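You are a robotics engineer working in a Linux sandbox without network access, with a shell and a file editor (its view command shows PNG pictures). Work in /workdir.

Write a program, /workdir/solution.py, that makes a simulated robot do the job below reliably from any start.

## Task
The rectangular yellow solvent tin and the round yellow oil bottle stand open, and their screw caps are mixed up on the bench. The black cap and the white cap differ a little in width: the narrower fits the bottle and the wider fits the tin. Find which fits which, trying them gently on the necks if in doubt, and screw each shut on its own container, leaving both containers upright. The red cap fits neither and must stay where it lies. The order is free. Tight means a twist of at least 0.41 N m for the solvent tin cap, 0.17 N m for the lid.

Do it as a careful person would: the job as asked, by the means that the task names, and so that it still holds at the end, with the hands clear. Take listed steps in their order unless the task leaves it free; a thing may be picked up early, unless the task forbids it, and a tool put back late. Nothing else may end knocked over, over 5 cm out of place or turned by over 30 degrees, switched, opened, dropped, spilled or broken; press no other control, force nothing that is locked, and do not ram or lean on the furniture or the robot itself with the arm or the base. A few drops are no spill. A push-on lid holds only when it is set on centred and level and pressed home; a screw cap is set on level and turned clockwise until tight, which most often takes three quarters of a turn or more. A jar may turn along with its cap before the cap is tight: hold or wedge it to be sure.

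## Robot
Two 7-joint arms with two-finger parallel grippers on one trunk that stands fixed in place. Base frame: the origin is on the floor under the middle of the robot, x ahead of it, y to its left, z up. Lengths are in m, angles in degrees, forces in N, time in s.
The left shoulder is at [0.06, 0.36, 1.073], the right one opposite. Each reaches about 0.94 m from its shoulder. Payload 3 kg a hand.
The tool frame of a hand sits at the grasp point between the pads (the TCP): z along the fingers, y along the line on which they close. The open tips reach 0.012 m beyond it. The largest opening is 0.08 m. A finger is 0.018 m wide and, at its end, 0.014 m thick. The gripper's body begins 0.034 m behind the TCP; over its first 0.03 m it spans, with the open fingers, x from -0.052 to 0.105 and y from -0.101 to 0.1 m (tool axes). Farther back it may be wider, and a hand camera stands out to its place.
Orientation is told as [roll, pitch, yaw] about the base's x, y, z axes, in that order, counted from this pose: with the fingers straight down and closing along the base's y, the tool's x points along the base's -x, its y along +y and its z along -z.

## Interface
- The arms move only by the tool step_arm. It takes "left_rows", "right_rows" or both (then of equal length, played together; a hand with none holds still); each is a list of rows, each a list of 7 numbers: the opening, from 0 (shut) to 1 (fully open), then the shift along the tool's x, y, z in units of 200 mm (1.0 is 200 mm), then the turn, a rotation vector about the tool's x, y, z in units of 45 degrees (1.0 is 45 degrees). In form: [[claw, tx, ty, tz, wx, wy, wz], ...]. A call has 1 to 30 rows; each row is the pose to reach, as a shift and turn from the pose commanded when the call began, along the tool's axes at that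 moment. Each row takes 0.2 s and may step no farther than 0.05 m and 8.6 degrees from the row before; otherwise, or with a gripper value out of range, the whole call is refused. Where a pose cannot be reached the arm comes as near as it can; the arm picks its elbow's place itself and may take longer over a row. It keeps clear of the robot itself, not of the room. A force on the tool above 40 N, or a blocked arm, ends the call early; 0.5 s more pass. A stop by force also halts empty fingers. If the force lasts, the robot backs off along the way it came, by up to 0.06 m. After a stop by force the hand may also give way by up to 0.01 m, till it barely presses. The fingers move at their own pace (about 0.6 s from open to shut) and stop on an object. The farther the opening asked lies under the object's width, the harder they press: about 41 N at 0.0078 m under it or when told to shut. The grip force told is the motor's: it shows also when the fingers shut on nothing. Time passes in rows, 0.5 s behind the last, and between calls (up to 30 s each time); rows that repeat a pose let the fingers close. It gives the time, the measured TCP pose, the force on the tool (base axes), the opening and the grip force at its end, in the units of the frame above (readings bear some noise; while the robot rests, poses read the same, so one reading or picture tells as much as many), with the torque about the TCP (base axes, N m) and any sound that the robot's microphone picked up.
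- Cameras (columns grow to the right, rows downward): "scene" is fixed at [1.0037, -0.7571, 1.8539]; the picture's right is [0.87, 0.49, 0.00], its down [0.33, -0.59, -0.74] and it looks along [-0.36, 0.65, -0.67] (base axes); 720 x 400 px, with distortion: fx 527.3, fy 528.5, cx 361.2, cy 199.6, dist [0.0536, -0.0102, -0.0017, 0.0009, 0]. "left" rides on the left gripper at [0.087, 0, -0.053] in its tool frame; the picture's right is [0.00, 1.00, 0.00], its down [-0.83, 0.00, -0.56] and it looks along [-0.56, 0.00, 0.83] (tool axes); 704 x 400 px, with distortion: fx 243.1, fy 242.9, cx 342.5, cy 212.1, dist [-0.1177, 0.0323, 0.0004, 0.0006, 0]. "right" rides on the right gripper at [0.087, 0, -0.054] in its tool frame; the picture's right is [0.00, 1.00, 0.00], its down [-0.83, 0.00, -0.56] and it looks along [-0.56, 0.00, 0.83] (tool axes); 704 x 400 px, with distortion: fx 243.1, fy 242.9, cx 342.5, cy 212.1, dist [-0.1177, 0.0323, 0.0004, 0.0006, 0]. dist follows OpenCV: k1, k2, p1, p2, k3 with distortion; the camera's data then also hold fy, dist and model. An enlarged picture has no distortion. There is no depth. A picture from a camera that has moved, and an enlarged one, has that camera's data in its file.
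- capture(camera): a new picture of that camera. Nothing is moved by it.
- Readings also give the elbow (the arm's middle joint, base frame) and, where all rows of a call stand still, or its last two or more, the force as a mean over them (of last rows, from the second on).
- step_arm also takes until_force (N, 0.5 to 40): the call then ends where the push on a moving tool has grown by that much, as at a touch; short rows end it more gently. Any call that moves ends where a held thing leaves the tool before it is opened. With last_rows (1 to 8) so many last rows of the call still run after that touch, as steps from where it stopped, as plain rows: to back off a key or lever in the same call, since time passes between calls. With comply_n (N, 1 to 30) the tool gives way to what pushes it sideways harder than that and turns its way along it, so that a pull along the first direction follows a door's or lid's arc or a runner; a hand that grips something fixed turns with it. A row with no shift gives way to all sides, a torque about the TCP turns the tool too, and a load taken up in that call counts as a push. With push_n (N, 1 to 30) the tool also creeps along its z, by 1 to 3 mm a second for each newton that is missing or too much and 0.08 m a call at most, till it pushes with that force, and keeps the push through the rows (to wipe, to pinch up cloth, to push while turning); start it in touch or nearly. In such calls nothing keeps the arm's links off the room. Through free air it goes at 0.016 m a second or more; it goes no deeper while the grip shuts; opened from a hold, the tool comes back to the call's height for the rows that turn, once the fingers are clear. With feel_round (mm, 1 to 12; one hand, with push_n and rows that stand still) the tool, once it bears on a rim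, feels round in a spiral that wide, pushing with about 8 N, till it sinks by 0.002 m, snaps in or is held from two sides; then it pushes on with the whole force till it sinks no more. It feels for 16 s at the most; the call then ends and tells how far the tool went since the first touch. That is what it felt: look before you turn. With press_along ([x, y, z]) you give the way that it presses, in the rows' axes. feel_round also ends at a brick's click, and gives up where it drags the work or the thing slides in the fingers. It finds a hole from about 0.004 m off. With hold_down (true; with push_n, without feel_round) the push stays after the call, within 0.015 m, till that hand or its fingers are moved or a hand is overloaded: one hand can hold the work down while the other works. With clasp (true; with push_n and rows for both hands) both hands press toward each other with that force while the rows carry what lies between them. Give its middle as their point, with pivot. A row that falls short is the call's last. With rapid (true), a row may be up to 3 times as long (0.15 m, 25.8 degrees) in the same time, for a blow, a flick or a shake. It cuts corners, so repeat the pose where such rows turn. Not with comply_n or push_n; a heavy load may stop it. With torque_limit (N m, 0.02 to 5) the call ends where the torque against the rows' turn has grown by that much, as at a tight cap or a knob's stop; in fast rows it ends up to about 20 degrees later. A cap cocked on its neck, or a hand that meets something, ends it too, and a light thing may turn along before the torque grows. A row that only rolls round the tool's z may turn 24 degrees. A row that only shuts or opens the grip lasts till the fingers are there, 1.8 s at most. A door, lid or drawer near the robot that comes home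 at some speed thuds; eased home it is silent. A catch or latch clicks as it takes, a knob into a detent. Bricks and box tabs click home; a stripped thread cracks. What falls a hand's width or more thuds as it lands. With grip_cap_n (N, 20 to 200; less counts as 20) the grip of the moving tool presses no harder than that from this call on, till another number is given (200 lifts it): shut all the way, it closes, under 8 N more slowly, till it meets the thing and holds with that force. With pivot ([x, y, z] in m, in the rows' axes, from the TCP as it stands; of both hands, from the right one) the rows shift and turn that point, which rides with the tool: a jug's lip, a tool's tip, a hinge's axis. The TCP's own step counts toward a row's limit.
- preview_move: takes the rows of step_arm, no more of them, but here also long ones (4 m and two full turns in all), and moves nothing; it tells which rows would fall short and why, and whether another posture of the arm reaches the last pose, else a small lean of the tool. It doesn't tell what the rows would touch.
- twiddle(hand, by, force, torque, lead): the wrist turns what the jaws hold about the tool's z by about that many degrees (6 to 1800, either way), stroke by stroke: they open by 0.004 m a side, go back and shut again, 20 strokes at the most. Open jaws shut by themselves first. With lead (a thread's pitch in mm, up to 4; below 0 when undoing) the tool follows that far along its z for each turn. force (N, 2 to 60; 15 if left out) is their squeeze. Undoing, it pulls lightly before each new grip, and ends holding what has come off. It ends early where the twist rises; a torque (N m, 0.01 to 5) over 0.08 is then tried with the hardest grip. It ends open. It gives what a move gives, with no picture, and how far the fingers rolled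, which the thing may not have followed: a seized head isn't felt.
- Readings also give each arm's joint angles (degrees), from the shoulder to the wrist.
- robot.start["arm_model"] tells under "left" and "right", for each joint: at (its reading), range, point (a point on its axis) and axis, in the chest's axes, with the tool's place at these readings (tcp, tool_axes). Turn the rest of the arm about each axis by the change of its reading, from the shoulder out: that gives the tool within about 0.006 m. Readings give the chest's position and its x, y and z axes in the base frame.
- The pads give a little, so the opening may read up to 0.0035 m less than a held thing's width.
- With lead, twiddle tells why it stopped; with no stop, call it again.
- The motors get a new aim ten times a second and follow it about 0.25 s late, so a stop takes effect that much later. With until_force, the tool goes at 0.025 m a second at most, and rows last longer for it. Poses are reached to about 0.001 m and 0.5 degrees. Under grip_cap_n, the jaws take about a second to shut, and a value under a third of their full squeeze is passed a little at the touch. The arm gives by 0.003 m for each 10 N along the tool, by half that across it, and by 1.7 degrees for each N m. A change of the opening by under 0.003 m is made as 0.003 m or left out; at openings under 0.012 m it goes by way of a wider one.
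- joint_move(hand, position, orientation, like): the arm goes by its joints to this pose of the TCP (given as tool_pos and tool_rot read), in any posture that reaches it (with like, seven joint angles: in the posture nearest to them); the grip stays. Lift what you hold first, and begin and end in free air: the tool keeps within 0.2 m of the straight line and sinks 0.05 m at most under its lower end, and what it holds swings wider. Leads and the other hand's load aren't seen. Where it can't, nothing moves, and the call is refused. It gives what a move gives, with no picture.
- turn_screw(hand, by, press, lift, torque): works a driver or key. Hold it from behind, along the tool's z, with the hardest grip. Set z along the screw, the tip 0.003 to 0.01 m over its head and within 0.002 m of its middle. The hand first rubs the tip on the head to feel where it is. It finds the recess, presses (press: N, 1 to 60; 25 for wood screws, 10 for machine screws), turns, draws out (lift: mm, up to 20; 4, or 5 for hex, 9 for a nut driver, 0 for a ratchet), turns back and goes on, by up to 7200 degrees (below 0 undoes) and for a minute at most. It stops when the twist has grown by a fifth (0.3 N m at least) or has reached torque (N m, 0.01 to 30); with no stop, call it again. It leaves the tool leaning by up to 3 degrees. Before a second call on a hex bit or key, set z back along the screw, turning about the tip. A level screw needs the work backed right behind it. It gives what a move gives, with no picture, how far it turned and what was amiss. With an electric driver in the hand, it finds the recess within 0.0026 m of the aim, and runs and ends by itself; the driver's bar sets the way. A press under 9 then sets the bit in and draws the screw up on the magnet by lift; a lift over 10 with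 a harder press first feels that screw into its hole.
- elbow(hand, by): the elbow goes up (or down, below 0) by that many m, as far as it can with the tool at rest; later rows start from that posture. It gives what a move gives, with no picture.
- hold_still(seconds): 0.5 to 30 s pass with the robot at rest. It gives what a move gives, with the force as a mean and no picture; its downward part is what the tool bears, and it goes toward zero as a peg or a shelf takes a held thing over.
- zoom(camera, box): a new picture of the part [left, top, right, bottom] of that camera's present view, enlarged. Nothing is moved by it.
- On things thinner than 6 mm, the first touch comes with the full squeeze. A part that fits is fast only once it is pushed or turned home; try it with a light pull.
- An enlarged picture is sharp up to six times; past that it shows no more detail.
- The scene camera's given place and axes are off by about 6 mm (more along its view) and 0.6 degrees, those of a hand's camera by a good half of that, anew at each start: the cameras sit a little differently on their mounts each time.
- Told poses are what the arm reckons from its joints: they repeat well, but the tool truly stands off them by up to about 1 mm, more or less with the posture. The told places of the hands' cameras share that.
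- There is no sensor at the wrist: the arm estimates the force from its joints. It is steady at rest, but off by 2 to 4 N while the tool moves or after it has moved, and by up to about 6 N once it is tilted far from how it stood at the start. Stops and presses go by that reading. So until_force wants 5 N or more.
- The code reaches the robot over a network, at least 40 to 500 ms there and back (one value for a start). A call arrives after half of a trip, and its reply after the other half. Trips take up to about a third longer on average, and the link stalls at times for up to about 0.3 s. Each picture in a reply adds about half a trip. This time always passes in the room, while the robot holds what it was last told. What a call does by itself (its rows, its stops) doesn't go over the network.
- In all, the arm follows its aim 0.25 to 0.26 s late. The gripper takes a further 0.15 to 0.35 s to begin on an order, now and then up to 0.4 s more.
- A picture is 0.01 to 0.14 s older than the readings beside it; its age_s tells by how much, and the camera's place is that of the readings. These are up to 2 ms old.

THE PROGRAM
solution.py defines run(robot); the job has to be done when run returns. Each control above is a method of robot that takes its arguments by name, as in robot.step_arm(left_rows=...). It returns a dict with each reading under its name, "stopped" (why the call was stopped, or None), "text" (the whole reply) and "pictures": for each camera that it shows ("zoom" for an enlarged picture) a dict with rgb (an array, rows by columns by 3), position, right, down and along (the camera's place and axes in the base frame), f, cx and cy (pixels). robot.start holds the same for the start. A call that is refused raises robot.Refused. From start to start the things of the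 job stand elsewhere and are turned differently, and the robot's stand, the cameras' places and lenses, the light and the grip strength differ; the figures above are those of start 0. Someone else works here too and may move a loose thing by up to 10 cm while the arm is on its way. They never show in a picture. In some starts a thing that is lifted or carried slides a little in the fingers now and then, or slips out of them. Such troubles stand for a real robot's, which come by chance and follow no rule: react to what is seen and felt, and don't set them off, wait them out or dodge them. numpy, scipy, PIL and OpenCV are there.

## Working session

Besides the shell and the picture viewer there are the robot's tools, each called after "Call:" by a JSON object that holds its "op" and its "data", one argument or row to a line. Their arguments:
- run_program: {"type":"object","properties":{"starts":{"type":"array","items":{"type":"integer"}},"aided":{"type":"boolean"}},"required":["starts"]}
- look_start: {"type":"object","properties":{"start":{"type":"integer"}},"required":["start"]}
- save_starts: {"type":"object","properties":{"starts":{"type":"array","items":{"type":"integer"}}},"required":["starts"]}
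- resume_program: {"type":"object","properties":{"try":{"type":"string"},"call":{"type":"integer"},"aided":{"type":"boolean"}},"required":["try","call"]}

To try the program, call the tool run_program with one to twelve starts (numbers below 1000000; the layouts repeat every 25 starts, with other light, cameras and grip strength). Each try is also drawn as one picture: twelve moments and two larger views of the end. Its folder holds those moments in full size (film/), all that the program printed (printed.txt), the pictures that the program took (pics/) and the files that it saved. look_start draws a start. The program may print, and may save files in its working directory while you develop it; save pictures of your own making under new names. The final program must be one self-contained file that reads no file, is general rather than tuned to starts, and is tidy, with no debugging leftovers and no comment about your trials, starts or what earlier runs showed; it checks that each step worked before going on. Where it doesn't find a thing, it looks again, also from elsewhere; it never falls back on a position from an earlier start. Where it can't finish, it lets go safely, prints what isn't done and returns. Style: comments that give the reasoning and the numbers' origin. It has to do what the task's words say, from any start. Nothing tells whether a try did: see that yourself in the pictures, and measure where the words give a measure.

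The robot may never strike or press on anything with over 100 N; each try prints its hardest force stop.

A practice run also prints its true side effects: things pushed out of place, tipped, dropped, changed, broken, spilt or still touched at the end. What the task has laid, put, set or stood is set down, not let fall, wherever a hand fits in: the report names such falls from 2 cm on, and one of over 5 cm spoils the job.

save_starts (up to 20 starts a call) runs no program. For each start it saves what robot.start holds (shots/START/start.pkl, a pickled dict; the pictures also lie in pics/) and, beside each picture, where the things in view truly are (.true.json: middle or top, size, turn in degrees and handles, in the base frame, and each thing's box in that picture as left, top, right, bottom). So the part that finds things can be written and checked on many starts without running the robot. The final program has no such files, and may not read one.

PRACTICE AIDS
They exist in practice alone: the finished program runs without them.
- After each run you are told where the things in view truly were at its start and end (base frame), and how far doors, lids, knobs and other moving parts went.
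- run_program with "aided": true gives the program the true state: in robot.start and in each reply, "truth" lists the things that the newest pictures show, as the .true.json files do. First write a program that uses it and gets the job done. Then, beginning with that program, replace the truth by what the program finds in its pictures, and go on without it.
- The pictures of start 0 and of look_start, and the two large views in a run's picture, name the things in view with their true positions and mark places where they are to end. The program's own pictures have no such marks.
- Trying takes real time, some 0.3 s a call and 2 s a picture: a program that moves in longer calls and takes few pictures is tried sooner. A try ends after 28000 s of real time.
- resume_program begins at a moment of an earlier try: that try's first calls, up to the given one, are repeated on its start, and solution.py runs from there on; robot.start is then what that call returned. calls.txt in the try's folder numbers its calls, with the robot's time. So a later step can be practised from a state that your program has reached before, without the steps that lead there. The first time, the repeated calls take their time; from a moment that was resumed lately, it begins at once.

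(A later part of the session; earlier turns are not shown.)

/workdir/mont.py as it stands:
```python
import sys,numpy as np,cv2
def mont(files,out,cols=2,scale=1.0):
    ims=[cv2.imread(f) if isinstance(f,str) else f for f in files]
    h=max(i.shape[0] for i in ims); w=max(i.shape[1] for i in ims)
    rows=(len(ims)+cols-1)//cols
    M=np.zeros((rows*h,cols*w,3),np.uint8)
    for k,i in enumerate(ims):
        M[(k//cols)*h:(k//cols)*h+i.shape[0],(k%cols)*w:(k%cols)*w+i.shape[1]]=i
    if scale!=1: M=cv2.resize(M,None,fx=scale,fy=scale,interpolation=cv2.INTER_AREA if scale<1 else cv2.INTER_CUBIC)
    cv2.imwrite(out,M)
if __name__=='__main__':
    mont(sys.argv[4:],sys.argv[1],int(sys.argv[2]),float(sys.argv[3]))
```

View /workdir/v/a.png

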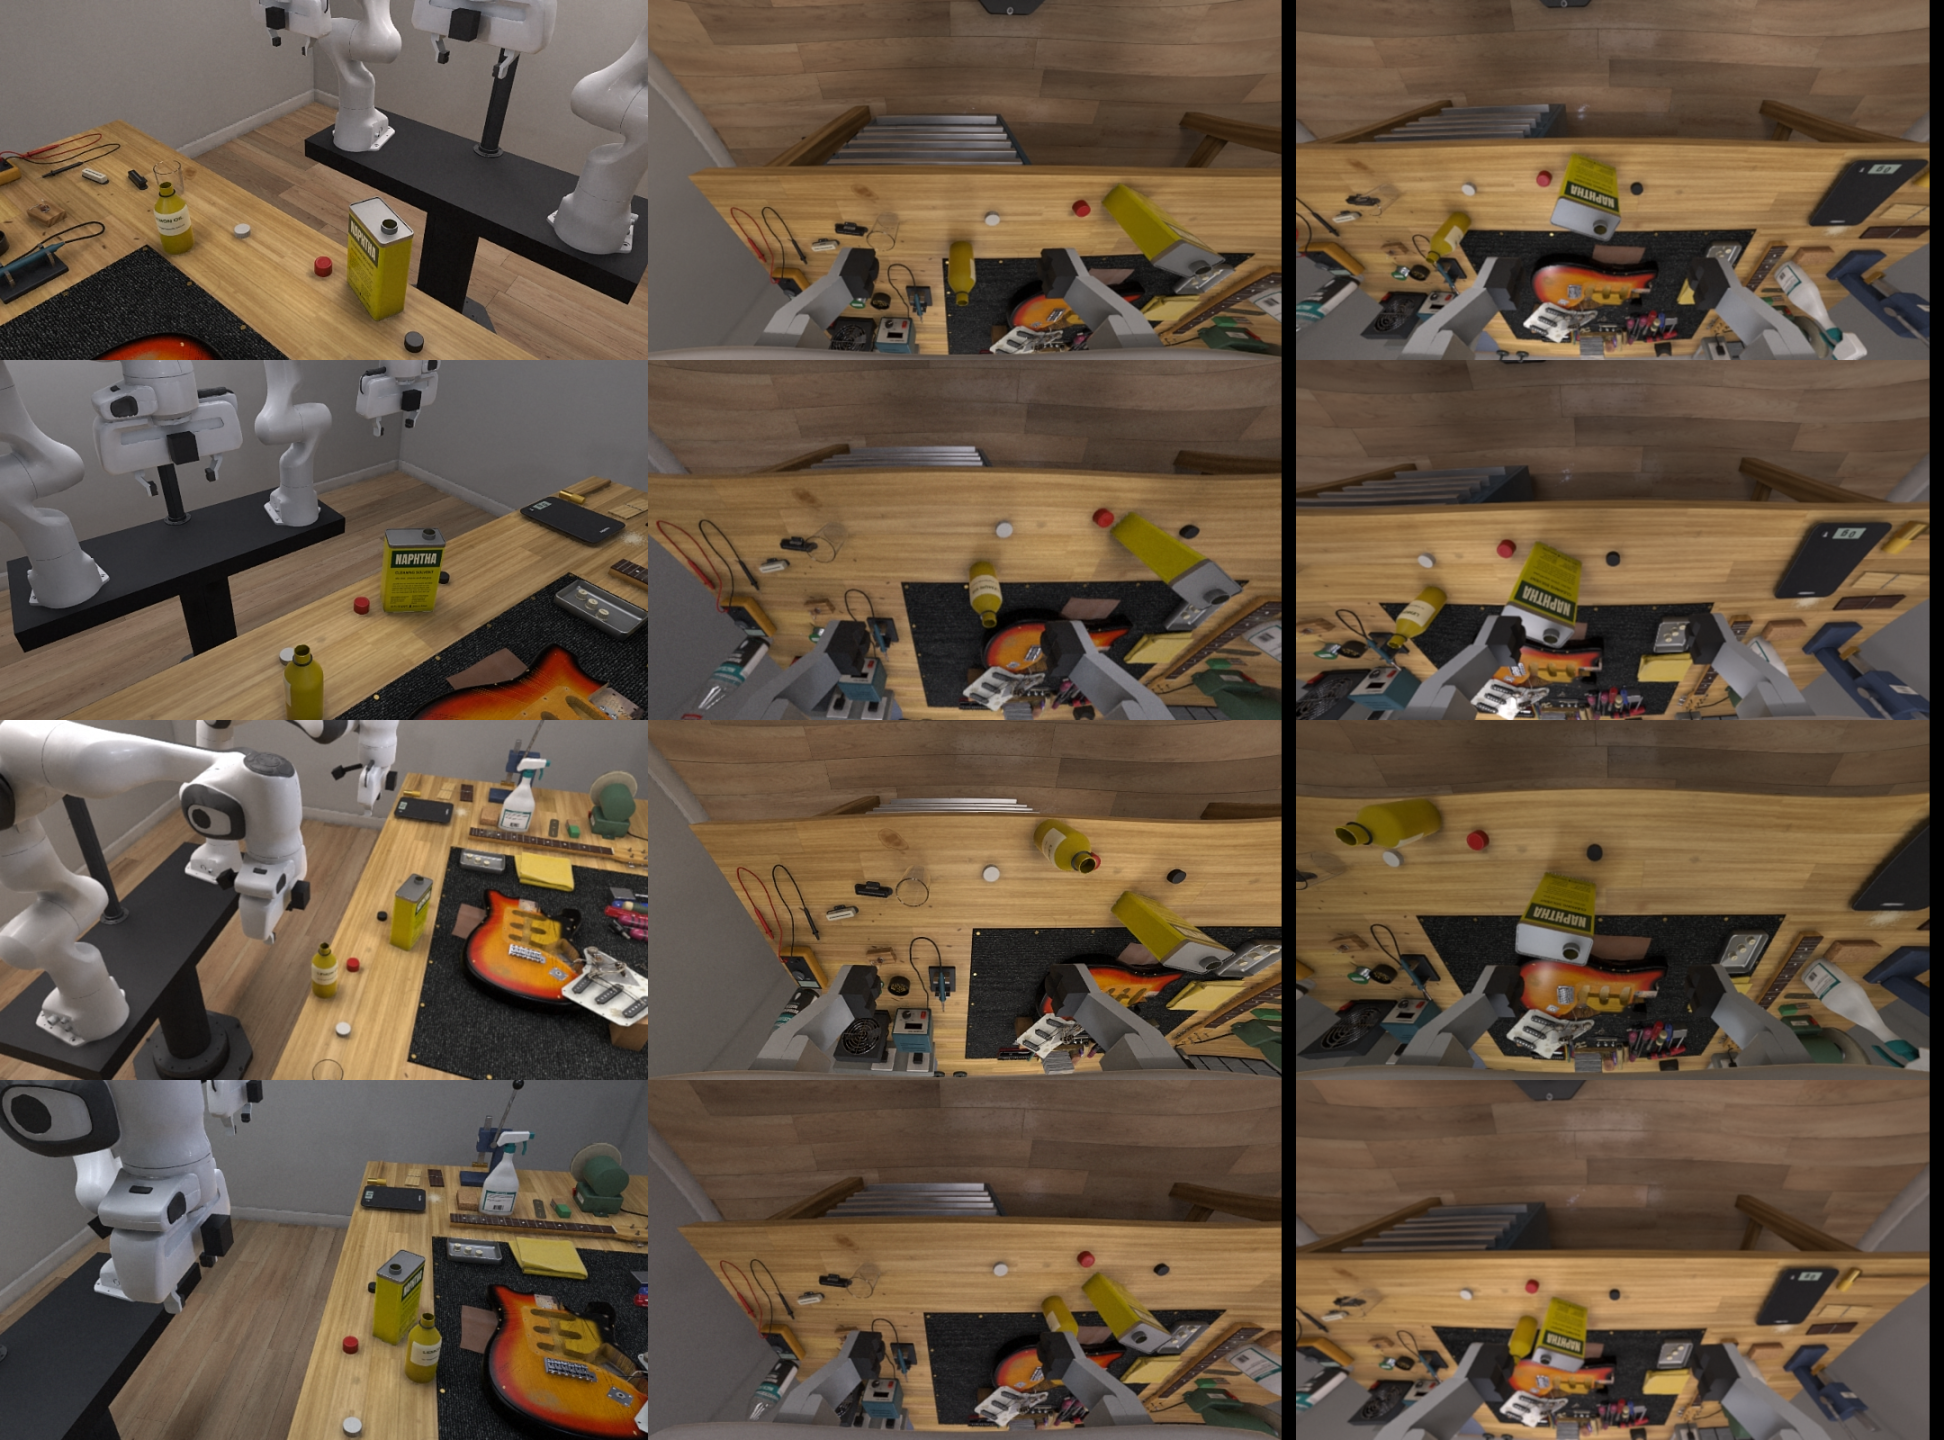

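View /workdir/v/b.png

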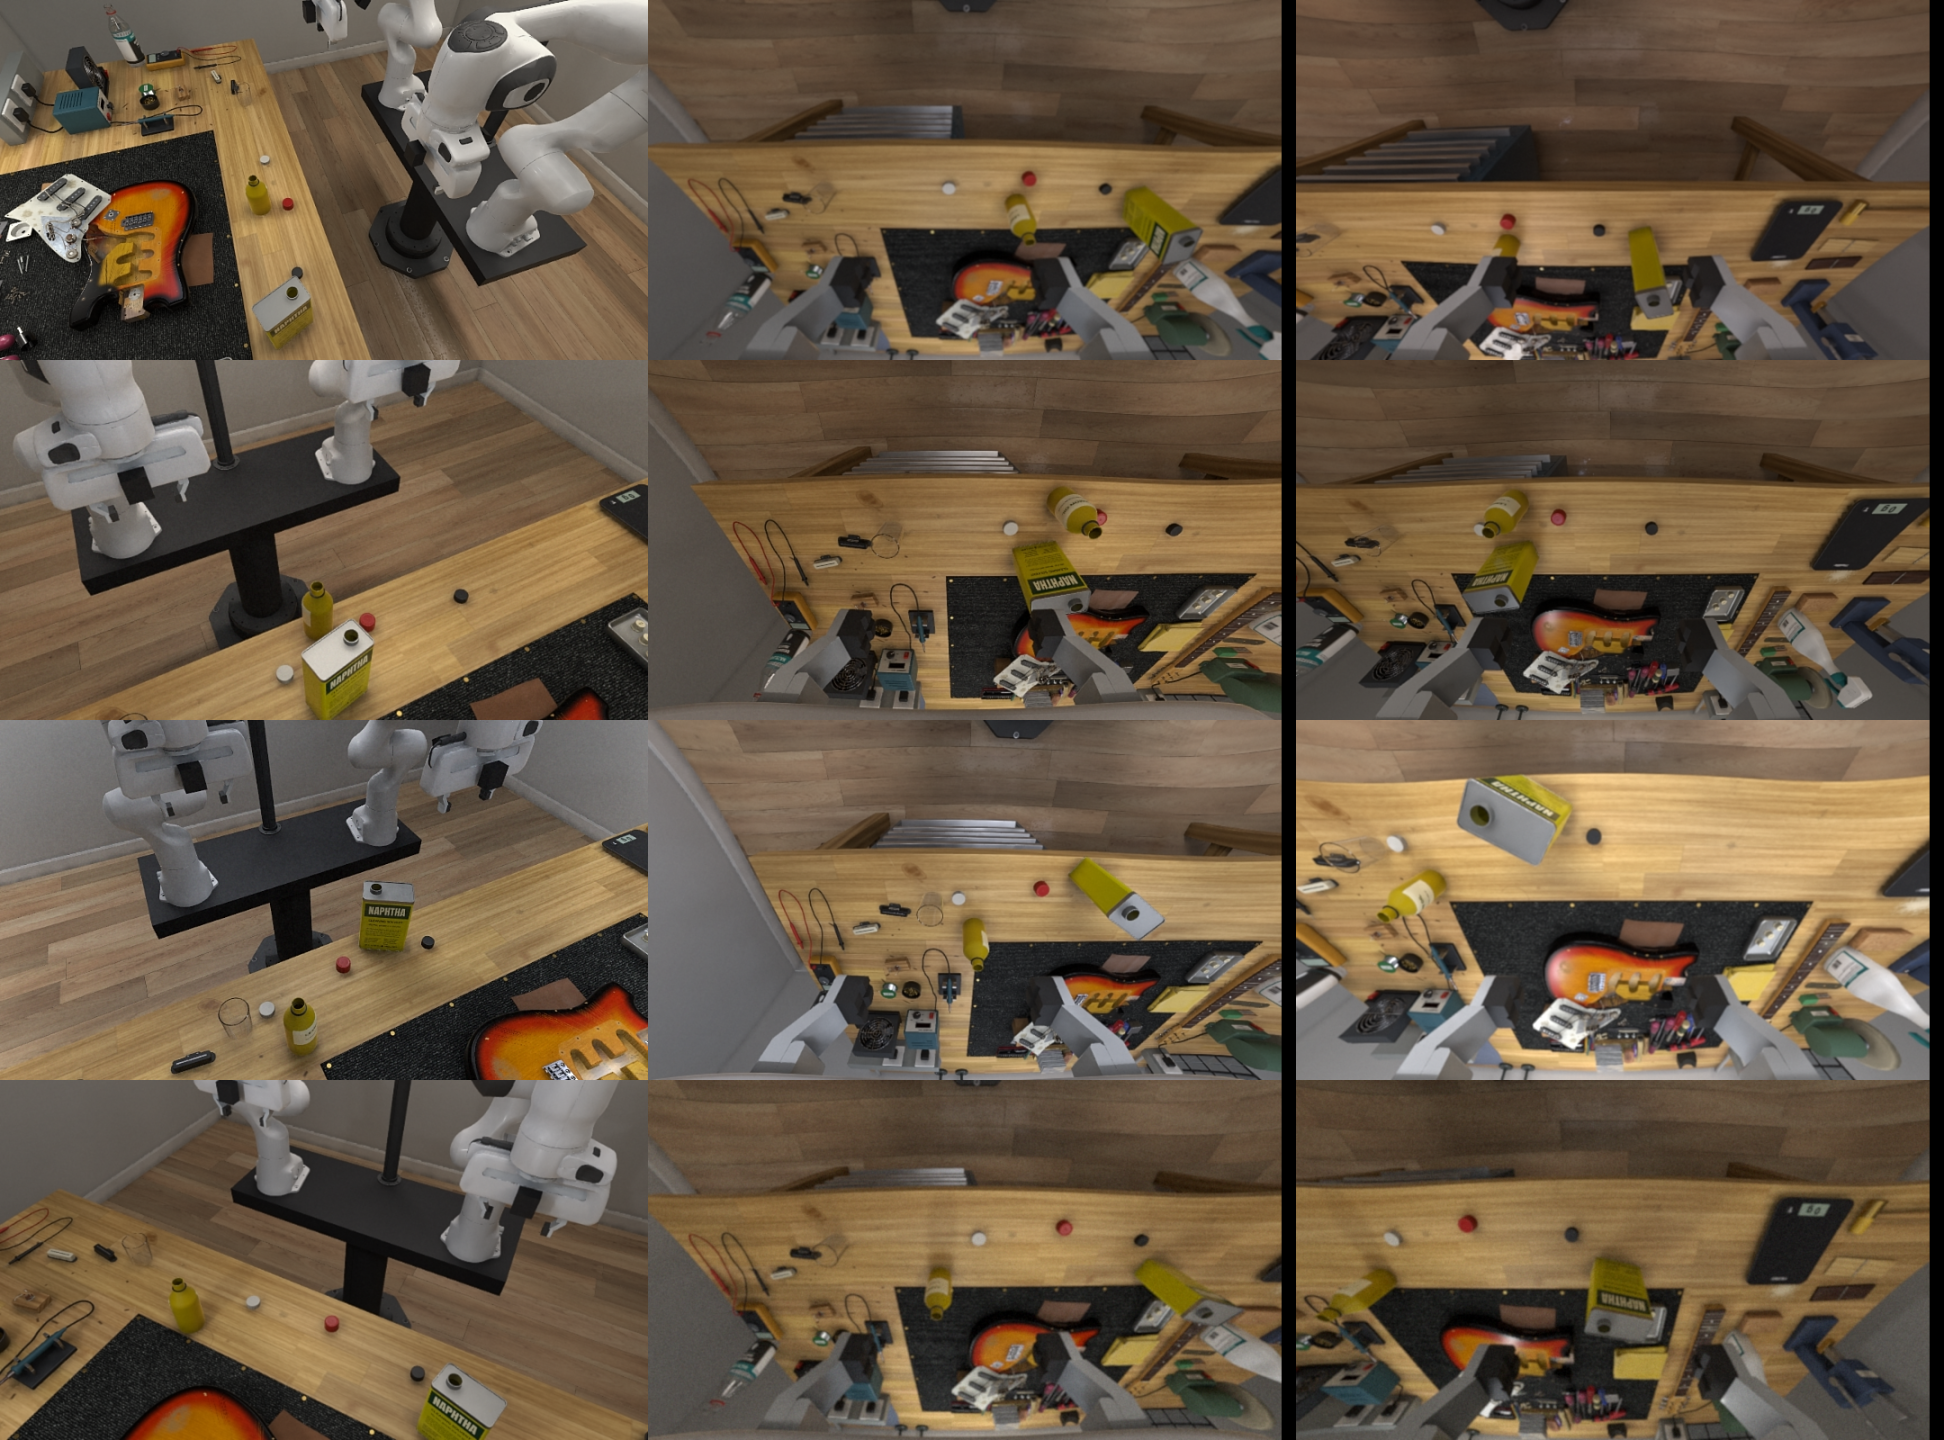

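```bash
cd /workdir; mkdir -p dev; cat > dev/base.py <<'E'
import numpy as np, cv2, pickle
from scipy.spatial.transform import Rotation as Rot
R0=np.diag([-1.,1,-1])
def rpy(r,p,y): return Rot.from_euler('xyz',[r,p,y],degrees=True).as_matrix()@R0
class B:
    def __init__(s,robot):
        s.r=robot; s.last=robot.start; s.claw={'left':1.,'right':1.}; s.n=0
    def call(s,name,**k):
        o=getattr(s.r,name)(**k)
        if 'left_tool_pos' in o: s.last=o
        return o
    def pose(s,h): return np.array(s.last[h+'_tool_pos']),rpy(*s.last[h+'_tool_rot'])
    def rows(s,h,p,R,step=0.04,ang=8,claw=None,hold=0):
        p0,Rc=s.pose(h)
        if claw is not None: s.claw[h]=claw
        d=Rc.T@(np.array(p)-p0); w=Rot.from_matrix(Rc.T@R).as_rotvec(degrees=True)
        n=max(1,int(np.ceil(max(np.linalg.norm(d)/step,np.linalg.norm(w)/ang))))
        rows=[[s.claw[h],*(d*k/n/0.2),*(w*k/n/45)] for k in range(1,n+1)]
        rows+= [rows[-1]]*hold
        return [[float(x) for x in r] for r in rows]
    def move(s,h,p,R=None,step=0.04,ang=8,claw=None,hold=0,**k):
        if R is None: R=s.pose(h)[1]
        while True:
            rows=s.rows(h,p,R,step,ang,claw,hold)
            o=s.call('step_arm',**{h+'_rows':rows[:30]},**k)
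            if len(rows)<=30 or o['stopped']: return o
    def grip(s,h,c,n=3,**k):
        s.claw[h]=c
        return s.call('step_arm',**{h+'_rows':[[c,0,0,0,0,0,0]]*n},**k)
    def show(s,h,tag=''):
        o=s.last
        print(tag,'t',o['t'],o[h+'_tool_pos'],o[h+'_tool_rot'],'F',o[h+'_ft_force'],'T',o[h+'_wrist_torque'],'op',o[h+'_opening'],o[h+'_finger_force'],'stop',o['stopped'])
    def truth(s,o=None):
        o=o or s.last
        for t in o.get('truth',[]):
            if t['name'] not in('small glass jar','spare pickup'): print('   ',{k:v for k,v in t.items() if k!='box'})
def proj(pic,P):
    d=np.array(P)-pic['position']; x=d@pic['right']/(d@pic['along']); y=d@pic['down']/(d@pic['along'])
    k=pic.get('dist',np.zeros(5)); r2=x*x+y*y; g=1+k[0]*r2+k[1]*r2*r2
    return pic['cx']+pic['f']*x*g, pic['cy']+pic.get('fy',pic['f'])*y*g
E
cat > dev/e1.py <<'E'
def run(robot):
    b=B(robot)
    print(robot.start.keys()); print(robot.start['truth'])
    o=b.move('left',[0.72,0.10,1.12],rpy(0,0,0))
    print(o['text']); print(o.keys(), o['pictures'].keys())
    o=robot.capture(camera='left'); print(o['text']); print(o.keys())
    pic=o['pictures']['left']
    u,v=proj(pic,[0.76,0.04,1.04])
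    o=robot.zoom(camera='left',box=[int(u-110),int(v-80),int(u+110),int(v+80)]); print(o['text'])
    z=o['pictures']['zoom']; print({k:(v if k!='rgb' else v.shape) for k,v in z.items()})
    o=b.move('left',[0.70,0.357,1.12]); 
    o=b.move('left',[0.70,0.357,0.92]); b.show('left')
    o=robot.capture(camera='left'); pic=o['pictures']['left']
    u,v=proj(pic,[0.70,0.357,0.87])
    o=robot.zoom(camera='left',box=[int(u-60),int(v-60),int(u+60),int(v+60)]); print(o['text'])
    z=o['pictures']['zoom']; print({k:(v if k!='rgb' else v.shape) for k,v in z.items()})
    o=b.move('right',[0.737,-0.18,1.1757]); o=b.move('right',[0.737,-0.18,1.05]); b.show('right')
    o=robot.capture(camera='right'); pic=o['pictures']['right']
    u,v=proj(pic,[0.737,-0.18,0.99])
    o=robot.zoom(camera='right',box=[int(u-100),int(v-100),int(u+100),int(v+100)]); print(o['text'])
    o=robot.capture(camera='scene'); pic=o['pictures']['scene']
    u,v=proj(pic,[0.737,-0.18,1.07])
    o=robot.zoom(camera='scene',box=[int(u-110),int(v-90),int(u+110),int(v+90)]); print(o['text'])
    print(robot.preview_move(left_rows=[[1,-1.5,0,0,0,0,0]])['text'])
E
cat dev/base.py dev/e1.py > solution.py
```

```text
(no output)
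```

Call:
{"op": "run_program", "data": {
  "starts": [0],
  "aided": true
}}

```text
start 0: the program ran to its end; ended at 13 s after 14 calls; force stops 0; side effects: none; picture: runs/003_start0/film.png
truly, at the start (base frame, m): yellow solvent tin middle [0.745, 0.043, 0.951], turned 165.0 degrees; lemon oil bottle middle [0.737, -0.18, 0.934], turned -175.0 degrees; small glass jar middle [0.71, -0.35, 0.895], turned -90.0 degrees; lid middle [0.67, 0.137, 0.871], turned -90.0 degrees; solvent tin cap middle [0.7, -0.063, 0.867], turned -90.0 degrees; spare pickup middle [0.735, -0.45, 0.868], turned -98.0 degrees; lid middle [0.7, 0.357, 0.868], turned -90.0 degrees
truly, at the end (base frame, m): yellow solvent tin middle [0.745, 0.043, 0.951], turned 165.0 degrees; lemon oil bottle middle [0.737, -0.18, 0.934], turned -175.0 degrees; lid middle [0.7, 0.357, 0.868], turned -90.0 degrees; solvent tin cap middle [0.7, -0.063, 0.867], turned -90.0 degrees; lid middle [0.67, 0.137, 0.871], turned -90.0 degrees; small glass jar middle [0.71, -0.35, 0.895], turned -90.0 degrees; brown canvas cloth middle [0.948, 0.273, 0.866], its own corners [[0.916, 0.355, 0.866], [0.9, 0.205, 0.866], [0.978, 0.193, 0.866], [0.992, 0.341, 0.866]], 100% lying open; spare pickup middle [0.735, -0.45, 0.868], turned -98.0 degrees; control knob middle [0.918, 0.61, 0.877], turned -90.0 degrees; control knob middle [0.946, 0.596, 0.877], turned -50.0 degrees; steel parts tray middle [0.96, 0.595, 0.877], turned 0.0 degrees; control knob middle [0.974, 0.582, 0.877], turned -10.0 degrees; iron lead middle [1.003, -0.362, 0.867]; soldering iron middle [1.066, -0.31, 0.898], turned 0.0 degrees; iron rest middle [1.04, -0.31, 0.883], turned -90.0 degrees; output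 jack jig middle [0.94, -0.47, 0.874], turned -80.0 degrees
truly, parts that move: top tool chest drawer slides from 0 (shut) to 375 (open) mm: 0 at the start, 0 to 0 on the way, 0 at the end
d', 'centre': [0.7, 0.357, 0.868], 'size': [0.03, 0.03, 0.016], 'yaw': -90.0, 'tilt': 0, 'foot_top_z': [0.86, 0.876]}]
t: 1.8
left_tool_pos: [0.7196, 0.0995, 1.1207]
left_tool_rot: [0.0, -0.1, 0.0]
left_ft_force: [0.1, 0.9, 0.3]
left_wrist_torque: [-0.34, -0.08, 0.0]
left_opening: 0.0799
left_finger_force: 0.1
left_joint angles: [16.7, 30.1, 7.0, 69.0, -3.6, 81.0, 23.3]
left_elbow: [0.2771, 0.284, 1.3049]
right_tool_pos: [0.4941, -0.2619, 1.176]
right_tool_rot: [0.0, -0.1, 0.0]
right_ft_force: [1.2, 2.1, -0.1]
right_wrist_torque: [-0.19, 0.11, -0.04]
right_opening: 0.0799
right_finger_force: 0.1
right_joint angles: [6.7, -21.0, 5.2, 125.2, 1.9, 75.6, 11.0]
right_elbow: [0.023, -0.3569, 1.397]
left joints allow a turn about the tool's z of: [240.0, -100.0]
chest position: [0.0, 0.0002, 1.0731]
chest axes: [[1.0, -0.0001, 0.0003], [0.0001, 1.0, -0.0002], [-0.0003, 0.0002, 1.0]]
dict_keys(['stopped', 'text', 't', 'left_tool_pos', 'left_tool_rot', 'left_ft_force', 'left_wrist_torque', 'left_opening', 'left_finger_force', 'left_joint angles', 'left_elbow', 'right_tool_pos', 'right_tool_rot', 'right_ft_force', 'right_wrist_torque', 'right_opening', 'right_finger_force', 'right_joint angles', 'right_elbow', "left joints allow a turn about the tool's z of", 'chest position', 'chest axes', 'truth', 'pictures']) dict_keys([])
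taken
dict_keys(['stopped', 'text', 'taken', 'truth', 'pictures'])
2.27 times; it has an f, cx and cy of its own
{'position': array([0.6332, 0.1   , 1.174 ]), 'right': array([ 2.e-04,  1.e+00, -1.e-03]), 'down': array([8.260e-01, 4.000e-04, 5.638e-01]), 'along': array([ 0.5638, -0.0009, -0.826 ]), 'f': 552.8, 'cx': 549.7, 'cy': 103.2, 'age_s': 0.022, 'rgb': (397, 704, 3)}
 t 6.5 [0.6998, 0.3567, 0.9191] [0.0, 0.0, 0.0] F [-0.5, 0.2, 0.7] T [-0.35, -0.25, 0.0] op 0.0799 0.1 stop None
3.24 times; it has an f, cx and cy of its own
{'position': array([0.6132, 0.3571, 0.9737]), 'right': array([ 1.e-04,  1.e+00, -6.e-04]), 'down': array([8.260e-01, 2.000e-04, 5.636e-01]), 'along': array([ 5.636e-01, -5.000e-04, -8.260e-01]), 'f': 788.7, 'cx': 353.7, 'cy': 121.8, 'age_s': 0.041, 'rgb': (397, 704, 3)}
 t 10.9 [0.7364, -0.1809, 1.0494] [0.1, -0.1, 0.0] F [0.6, 1.4, -0.7] T [-0.2, -0.08, -0.19] op 0.0799 0.1 stop None
1.90 times; it has an f, cx and cy of its own
2.23 times; it has an f, cx and cy of its own
left hand would fall short: row 1 (row 1: the arm is stretched; short by 0.134 m and 0.0 degrees; no clear posture reaches the last pose from here)
```

```bash
cd /workdir; ls runs/003_start0 runs/003_start0/pics; cat runs/003_start0/calls.txt; python3 mont.py v/a.png 2 1 runs/003_start0/pics/*zoom*.png
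```

```text
runs/003_start0:
calls.txt
film
film.png
pics
printed.txt
solution.py

runs/003_start0/pics:
000_left.json
000_left.png
000_right.json
000_right.png
000_scene.json
000_scene.png
002_left.json
002_left.png
003_zoom.json
003_zoom.png
007_left.json
007_left.png
008_zoom.json
008_zoom.png
011_right.json
011_right.png
012_zoom.json
012_zoom.png
013_scene.json
013_scene.png
014_zoom.json
014_zoom.png
1 1.8 s step_arm
2 2.1 s capture
3 2.4 s zoom
4 4.6 s step_arm
5 6.5 s step_arm
6 6.7 s capture
7 7.1 s zoom
8 9.4 s step_arm
9 10.9 s step_arm
10 11.1 s capture
11 11.5 s zoom
12 11.8 s capture
13 12.2 s zoom
14 12.5 s preview_move
```

View /workdir/v/a.png

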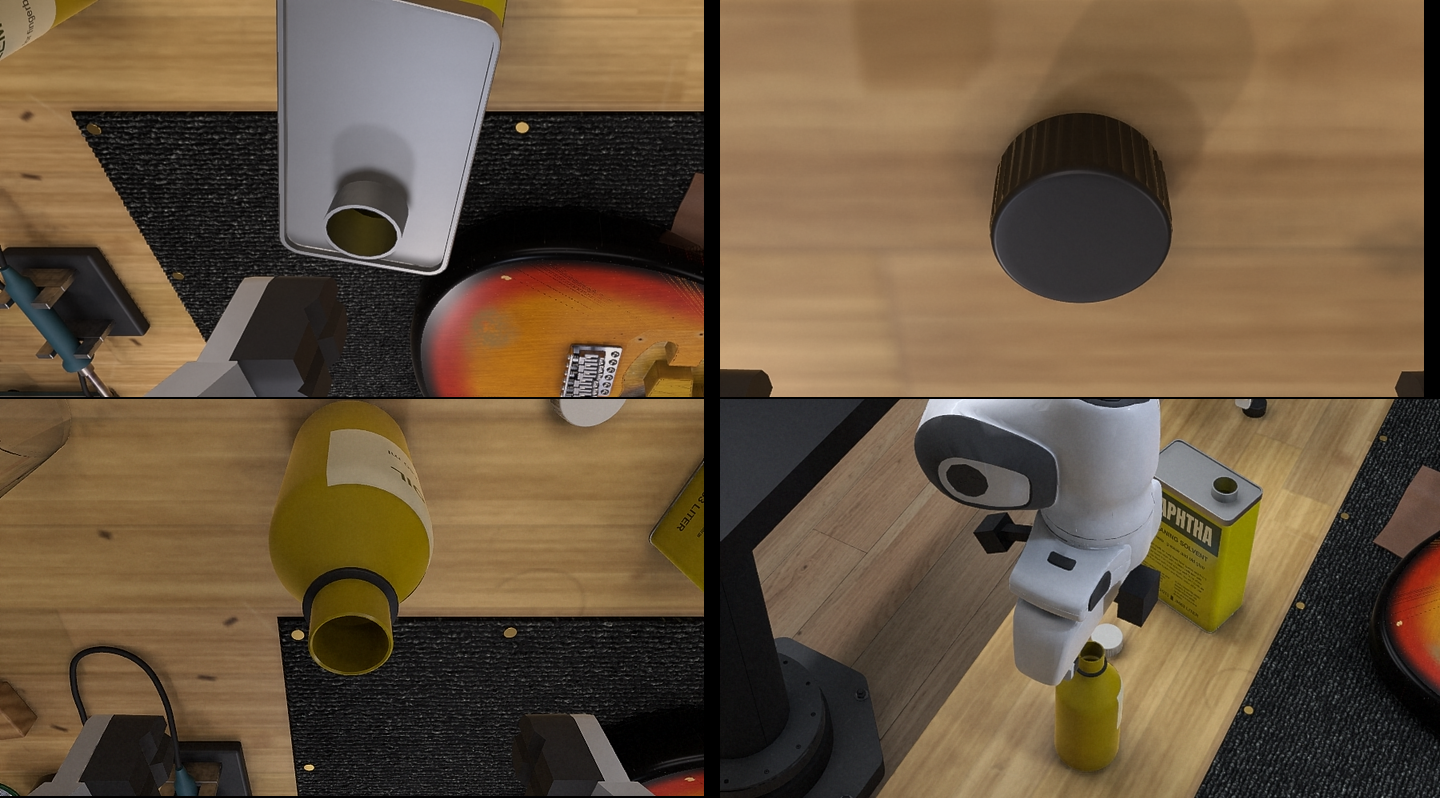

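```bash
cd /workdir; cat > /tmp/m.py <<'E'
import json,numpy as np
def ray(f,u,v,z):
    p=json.load(open(f)); d=np.array(p['along'])+(u-p['cx'])/p['f']*np.array(p['right'])+(v-p['cy'])/p['f']*np.array(p['down'])
    o=np.array(p['position']); return o+d*(z-o[2])/d[2]
f='runs/003_start0/pics/003_zoom.json'
print(ray(f,364,231,1.043), ray(f,325,231,1.043), ray(f,403,231,1.043),ray(f,364,204,1.043),ray(f,364,259,1.043))
for z in (1.025,1.03): print([ray(f,*q,z).round(4) for q in [(277,245),(446,277),(503,27)]])
f='runs/003_start0/pics/012_zoom.json'
print(ray(f,351,644-399,1.008), ray(f,309,245,1.008), ray(f,393,245,1.008),ray(f,351,613-399,1.008),ray(f,351,675-399,1.008))
f='runs/003_start0/pics/008_zoom.json'
print([ray(f,*q,0.876).round(4) for q in [(270,236),(451,236),(361,170),(361,303)]])
E
python3 /tmp/m.py; python3 -c "
import cv2
a=cv2.imread('/workdir/runs/003_start0/pics/012_zoom.png')
cv2.imwrite('/workdir/v/a.png',cv2.resize(a[290:,0:250],None,fx=4,fy=4,interpolation=cv2.INTER_CUBIC).astype(float)*1.8)"
```

```text
[0.77538581 0.03655863 1.043     ] [0.77539758 0.02325908 1.043     ] [0.77537405 0.04985548 1.043     ] [0.76265796 0.03897189 1.043     ] [0.78969551 0.03384545 1.043     ]
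[array([ 0.8029, -0.0081,  1.025 ]), array([0.8224, 0.0567, 1.025 ]), array([0.7074, 0.0859, 1.025 ])]
[array([ 0.7972, -0.0045,  1.03  ]), array([0.816 , 0.0582, 1.03  ]), array([0.7049, 0.0864, 1.03  ])]
[ 0.73967114 -0.18042916  1.008     ] [ 0.73966819 -0.19207795  1.008     ] [ 0.73967409 -0.16877808  1.008     ] [ 0.72857443 -0.1804318   1.008     ] [ 0.75196552 -0.18042625  1.008     ]
[array([0.7029, 0.3431, 0.876 ]), array([0.7029, 0.3732, 0.876 ]), array([0.689 , 0.3582, 0.876 ]), array([0.7189, 0.3583, 0.876 ])][ WARN:0@0.024] global loadsave.cpp:1063 imwrite_ Unsupported depth image for selected encoder is fallbacked to CV_8U.
```

View /workdir/v/a.png

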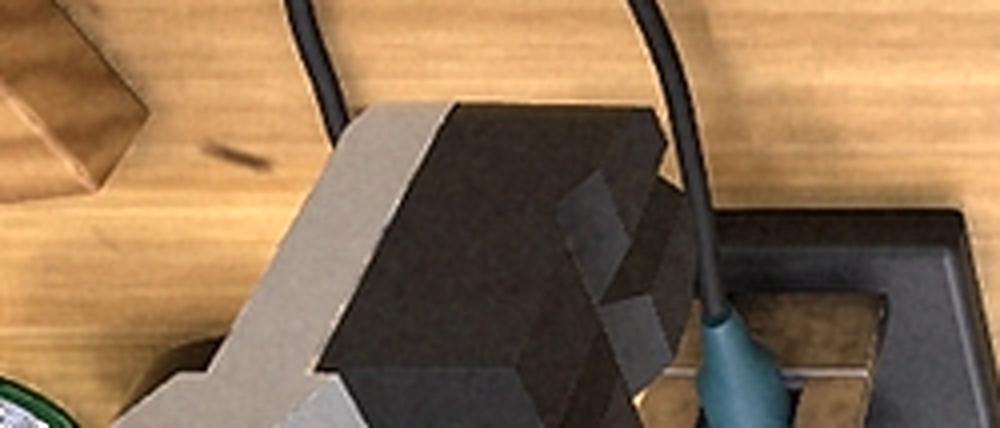

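```bash
cd /workdir; cat > dev/e2.py <<'E'
def T(o,name,w=None):
    for t in o['truth']:
        if t['name']==name and (w is None or abs(t['size'][0]-w)<0.001): return t
def zoomat(b,cam,P,half):
    pic=b.r.capture(camera=cam)['pictures'][cam]
    u,v=proj(pic,P)
    return b.r.zoom(camera=cam,box=[int(u-half*1.76),int(v-half),int(u+half*1.76),int(v+half)])
def fine(b,h,p,R):
    for i in range(2): b.move(h,p,R,hold=2)
def run(robot):
    b=B(robot); h='right'
    cap=T(robot.start,'solvent tin cap'); tin=T(robot.start,'yellow solvent tin')
    c=np.array(cap['centre']); a=np.radians(tin['yaw']); n=np.array(tin['centre'])[:2]-0.03*np.array([np.cos(a),np.sin(a)])
    b.move('left',[0.5,0.35,1.25])
    R=rpy(0,0,0)
    b.move(h,[c[0],c[1],1.1],R,claw=0.7); b.move(h,[c[0],c[1],0.92],R); fine(b,h,[c[0],c[1],0.875],R); b.show(h,'at cap')
    b.grip(h,0,4); b.show(h,'gripped')
    zoomat(b,h,[c[0],c[1],0.87],60)
    b.move(h,[c[0],c[1],1.1],R); b.show(h,'lifted')
    R=rpy(0,0,100)
    b.move(h,[n[0],n[1],1.1],R); fine(b,h,[n[0],n[1],1.063],R); b.show(h,'over')
    o=zoomat(b,h,[n[0],n[1],1.045],60); b.truth(o)
    o=b.move(h,[n[0],n[1],1.035],R,step=0.002,until_force=6); b.show(h,'down'); print(o['text'][-300:])
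    o=zoomat(b,h,[n[0],n[1],1.045],60); b.truth(o)
    for i in range(12):
        o=b.call('step_arm',right_rows=[[0,0,0,0,0,0,k*5/45] for k in range(1,7)],push_n=10,torque_limit=0.5); b.show(h,'turn'); 
        if i==0: print(o['text'][-400:])
        b.truth(robot.capture(camera=h)) if i%3==0 else 0
        if o['stopped']: break
    o=zoomat(b,h,[n[0],n[1],1.045],60); b.truth(o)
E
cat dev/base.py dev/e2.py > solution.py
```

```text
(no output)
```

Call:
{"op": "run_program", "data": {
  "starts": [12],
  "aided": true
}}

```text
start 12: the program ran to its end; ended at 43 s after 30 calls; force stops 2, the hardest at 40 N; side effects: solvent tin/cap is still touched; picture: runs/004_start12/film.png
truly, at the start (base frame, m): yellow solvent tin middle [0.684, 0.033, 0.951], turned -4.0 degrees; lemon oil bottle middle [0.756, -0.286, 0.934], turned -72.0 degrees; lid middle [0.65, 0.149, 0.868], turned -90.0 degrees; solvent tin cap middle [0.65, -0.271, 0.867], turned -90.0 degrees; small glass jar middle [0.66, -0.4, 0.895], turned -90.0 degrees; lid middle [0.62, -0.071, 0.871], turned -90.0 degrees
truly, at the end (base frame, m): yellow solvent tin middle [0.681, 0.023, 0.952], turned -12.0 degrees; lemon oil bottle middle [0.756, -0.286, 0.934], turned -72.0 degrees; solvent tin cap middle [0.654, 0.029, 1.044], turned 155.0 degrees; lid middle [0.62, -0.071, 0.871], turned -90.0 degrees; lid middle [0.65, 0.149, 0.868], turned -90.0 degrees; brown canvas cloth middle [0.898, 0.223, 0.866], its own corners [[0.866, 0.305, 0.866], [0.85, 0.155, 0.866], [0.928, 0.143, 0.866], [0.942, 0.291, 0.866]], 100% lying open; guitar body middle [1.033, 0.141, 0.893], turned -90.0 degrees
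truly, parts that move: top tool chest drawer slides from 0 (shut) to 375 (open) mm: 0 at the start, 0 to 0 on the way, 0 at the end; second tool chest drawer slides from 0 (shut) to 375 (open) mm: 0 at the start, 0 to 0 on the way, 0 at the end; third tool chest drawer slides from 0 (shut) to 375 (open) mm: 0 at the start, 0 to 0 on the way, 0 at the end; fourth tool chest drawer slides from 0 (shut) to 375 (open) mm: 0 at the start, 0 to 0 on the way, 0 at the end
me': 'lemon oil bottle', 'centre': [0.756, -0.286, 0.934], 'size': [0.062, 0.062, 0.148], 'yaw': -72.0, 'tilt': 0, 'foot_top_z': [0.86, 1.008]}
    {'name': 'solvent tin cap', 'centre': [0.654, 0.034, 1.044], 'size': [0.033, 0.033, 0.014], 'yaw': 160.0, 'tilt': 1, 'foot_top_z': [1.037, 1.051]}
    {'name': 'lid', 'centre': [0.62, -0.071, 0.871], 'size': [0.035, 0.035, 0.022], 'yaw': -90.0, 'tilt': 0, 'foot_top_z': [0.86, 0.882]}
    {'name': 'lid', 'centre': [0.65, 0.149, 0.868], 'size': [0.03, 0.03, 0.016], 'yaw': -90.0, 'tilt': 0, 'foot_top_z': [0.86, 0.876]}
    {'name': 'brown canvas cloth', 'centre': [0.898, 0.223, 0.866], 'corners': [[0.942, 0.291, 0.866], [0.866, 0.305, 0.866], [0.85, 0.155, 0.866], [0.928, 0.143, 0.866]], 'top_z': 0.869, 'own_corners': [[0.866, 0.305, 0.866], [0.85, 0.155, 0.866], [0.928, 0.143, 0.866], [0.942, 0.291, 0.866]], 'lies_open': 1.0}
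    {'name': 'guitar body', 'centre': [1.033, 0.141, 0.893], 'size': [0.421, 0.302, 0.055], 'yaw': -90.0, 'tilt': 0, 'foot_top_z': [0.865, 0.921]}
turn t 41.6 [0.6542, 0.0294, 1.0517] [-0.5, -0.4, -114.9] F [-2.2, -1.5, 0.8] T [0.14, -0.25, 0.12] op 0.0322 33.4 stop stopped in row 3 (right hand): the force on the tool passed its limit at 40 N (the readings are from after the stop); the commanded pose is now the measured one
    {'name': 'yellow solvent tin', 'centre': [0.681, 0.023, 0.952], 'size': [0.111, 0.061, 0.183], 'yaw': -12.0, 'tilt': 0, 'foot_top_z': [0.86, 1.043]}
    {'name': 'lemon oil bottle', 'centre': [0.756, -0.286, 0.934], 'size': [0.062, 0.062, 0.148], 'yaw': -72.0, 'tilt': 0, 'foot_top_z': [0.86, 1.008]}
    {'name': 'solvent tin cap', 'centre': [0.654, 0.029, 1.044], 'size': [0.033, 0.033, 0.014], 'yaw': 155.0, 'tilt': 0, 'foot_top_z': [1.037, 1.051]}
    {'name': 'lid', 'centre': [0.62, -0.071, 0.871], 'size': [0.035, 0.035, 0.022], 'yaw': -90.0, 'tilt': 0, 'foot_top_z': [0.86, 0.882]}
    {'name': 'lid', 'centre': [0.65, 0.149, 0.868], 'size': [0.03, 0.03, 0.016], 'yaw': -90.0, 'tilt': 0, 'foot_top_z': [0.86, 0.876]}
    {'name': 'brown canvas cloth', 'centre': [0.898, 0.223, 0.866], 'corners': [[0.942, 0.291, 0.866], [0.866, 0.305, 0.866], [0.85, 0.155, 0.866], [0.928, 0.143, 0.866]], 'top_z': 0.869, 'own_corners': [[0.866, 0.305, 0.866], [0.85, 0.155, 0.866], [0.928, 0.143, 0.866], [0.942, 0.291, 0.866]], 'lies_open': 1.0}
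    {'name': 'guitar body', 'centre': [1.033, 0.141, 0.893], 'size': [0.421, 0.302, 0.055], 'yaw': -90.0, 'tilt': 0, 'foot_top_z': [0.865, 0.921]}
```

```bash
cd /workdir; grep -v -e "'lid'" -e canvas -e guitar -e bottle runs/004_start12/printed.txt | cut -c1-260; python3 mont.py v/a.png 2 0.8 runs/004_start12/pics/*zoom*.png
```

```text
at cap t 8.6 [0.6501, -0.2709, 0.875] [0.0, -0.1, 0.0] F [-0.1, -0.4, 0.5] T [0.21, -0.06, -0.04] op 0.0561 0.0 stop None
gripped t 10.7 [0.6501, -0.271, 0.8753] [0.0, 0.2, 0.0] F [-0.8, -0.7, 0.9] T [0.29, -0.12, 0.03] op 0.0322 32.8 stop None
lifted t 13.7 [0.6497, -0.2715, 1.1] [0.0, -0.1, -0.1] F [-1.2, -0.9, -0.4] T [0.15, -0.19, 0.06] op 0.0322 33.1 stop None
over t 20.1 [0.6539, 0.0347, 1.0625] [0.0, -0.1, 99.8] F [0.0, -1.2, 0.1] T [0.09, -0.15, 0.12] op 0.0322 33.0 stop None
    {'name': 'yellow solvent tin', 'centre': [0.684, 0.033, 0.951], 'size': [0.111, 0.061, 0.183], 'yaw': -4.0, 'tilt': 0, 'foot_top_z': [0.86, 1.043]}
    {'name': 'solvent tin cap', 'centre': [0.654, 0.035, 1.054], 'size': [0.033, 0.033, 0.014], 'yaw': 10.0, 'tilt': 0, 'foot_top_z': [1.047, 1.062]}
down t 23.0 [0.6539, 0.0352, 1.0582] [0.0, -0.1, 99.8] F [-1.1, -0.4, 1.7] T [0.03, -0.16, 0.03] op 0.0322 32.9 stop stopped in row 6 (right hand): the force on the tool changed by as much as was asked; the commanded pose now lies on the row's line, as far alo
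st position: [0.0001, 0.0001, 1.0729]
chest axes: [[1.0, 0.0, 0.0], [0.0, 1.0, 0.0], [0.0, 0.0, 1.0]]
stops so far: 1, the hardest at 40 N
stopped in row 6 (right hand): the force on the tool changed by as much as was asked; the commanded pose now lies on the row's line, as far along as the tool got
    {'name': 'yellow solvent tin', 'centre': [0.684, 0.033, 0.951], 'size': [0.111, 0.061, 0.183], 'yaw': -4.0, 'tilt': 0, 'foot_top_z': [0.86, 1.043]}
    {'name': 'solvent tin cap', 'centre': [0.654, 0.035, 1.05], 'size': [0.033, 0.033, 0.014], 'yaw': 10.0, 'tilt': 0, 'foot_top_z': [1.043, 1.057]}
turn t 26.1 [0.6547, 0.0357, 1.0581] [-0.5, -0.3, 70.1] F [0.4, -0.5, 10.6] T [0.29, -0.28, 0.1] op 0.0322 32.9 stop None
_wrist_torque: [0.29, -0.28, 0.1]
right_opening: 0.0322
right_finger_force: 32.9
right_joint angles: [21.2, 32.0, 17.0, 76.4, -9.6, 72.4, -31.5]
right_elbow: [0.2699, -0.253, 1.2989]
right joints allow a turn about the tool's z of: [160.0, -190.0]
chest position: [0.0, 0.0002, 1.0729]
chest axes: [[1.0, 0.0, 0.0001], [0.0, 1.0, -0.0001], [-0.0001, 0.0001, 1.0]]
stops so far: 1, the hardest at 40 N
    {'name': 'yellow solvent tin', 'centre': [0.684, 0.033, 0.951], 'size': [0.111, 0.061, 0.183], 'yaw': -4.0, 'tilt': 0, 'foot_top_z': [0.86, 1.043]}
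    {'name': 'solvent tin cap', 'centre': [0.655, 0.035, 1.05], 'size': [0.033, 0.033, 0.014], 'yaw': -20.0, 'tilt': 1, 'foot_top_z': [1.043, 1.057]}
turn t 28.6 [0.6547, 0.0357, 1.0581] [-0.4, -0.6, 40.2] F [1.7, 0.2, 9.8] T [0.26, -0.16, -0.01] op 0.0322 33.0 stop None
turn t 31.1 [0.6549, 0.0354, 1.0581] [0.1, -0.7, 10.1] F [-0.7, -0.7, 9.7] T [0.24, -0.42, 0.22] op 0.0322 33.0 stop None
turn t 33.1 [0.6547, 0.0358, 1.0579] [0.3, -0.5, -19.9] F [2.3, 0.5, 10.5] T [0.12, 0.0, 0.23] op 0.0322 32.6 stop None
    {'name': 'yellow solvent tin', 'centre': [0.684, 0.032, 0.952], 'size': [0.111, 0.061, 0.183], 'yaw': -5.0, 'tilt': 0, 'foot_top_z': [0.86, 1.043]}
    {'name': 'solvent tin cap', 'centre': [0.655, 0.035, 1.05], 'size': [0.033, 0.033, 0.014], 'yaw': -110.0, 'tilt': 2, 'foot_top_z': [1.042, 1.057]}
turn t 35.7 [0.6541, 0.0344, 1.053] [-0.3, -0.2, -50.2] F [-0.8, -2.8, 3.7] T [0.21, 0.3, 0.13] op 0.0322 32.8 stop None
turn t 37.8 [0.6544, 0.034, 1.0525] [-0.3, -0.2, -80.0] F [-0.7, -4.5, 7.4] T [0.19, 0.45, 0.23] op 0.0322 33.8 stop None
turn t 39.8 [0.655, 0.0333, 1.052] [-0.2, 0.0, -110.0] F [-0.9, -1.6, 7.5] T [0.28, -0.04, 0.17] op 0.0322 32.9 stop None
    {'name': 'yellow solvent tin', 'centre': [0.681, 0.027, 0.952], 'size': [0.111, 0.061, 0.183], 'yaw': -13.0, 'tilt': 1, 'foot_top_z': [0.86, 1.044]}
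    {'name': 'solvent tin cap', 'centre': [0.654, 0.034, 1.044], 'size': [0.033, 0.033, 0.014], 'yaw': 160.0, 'tilt': 1, 'foot_top_z': [1.037, 1.051]}
turn t 41.6 [0.6542, 0.0294, 1.0517] [-0.5, -0.4, -114.9] F [-2.2, -1.5, 0.8] T [0.14, -0.25, 0.12] op 0.0322 33.4 stop stopped in row 3 (right hand): the force on the tool passed its limit at 40 N (the readings are from after the stop); the commanded pose is 
    {'name': 'yellow solvent tin', 'centre': [0.681, 0.023, 0.952], 'size': [0.111, 0.061, 0.183], 'yaw': -12.0, 'tilt': 0, 'foot_top_z': [0.86, 1.043]}
    {'name': 'solvent tin cap', 'centre': [0.654, 0.029, 1.044], 'size': [0.033, 0.033, 0.014], 'yaw': 155.0, 'tilt': 0, 'foot_top_z': [1.037, 1.051]}
```

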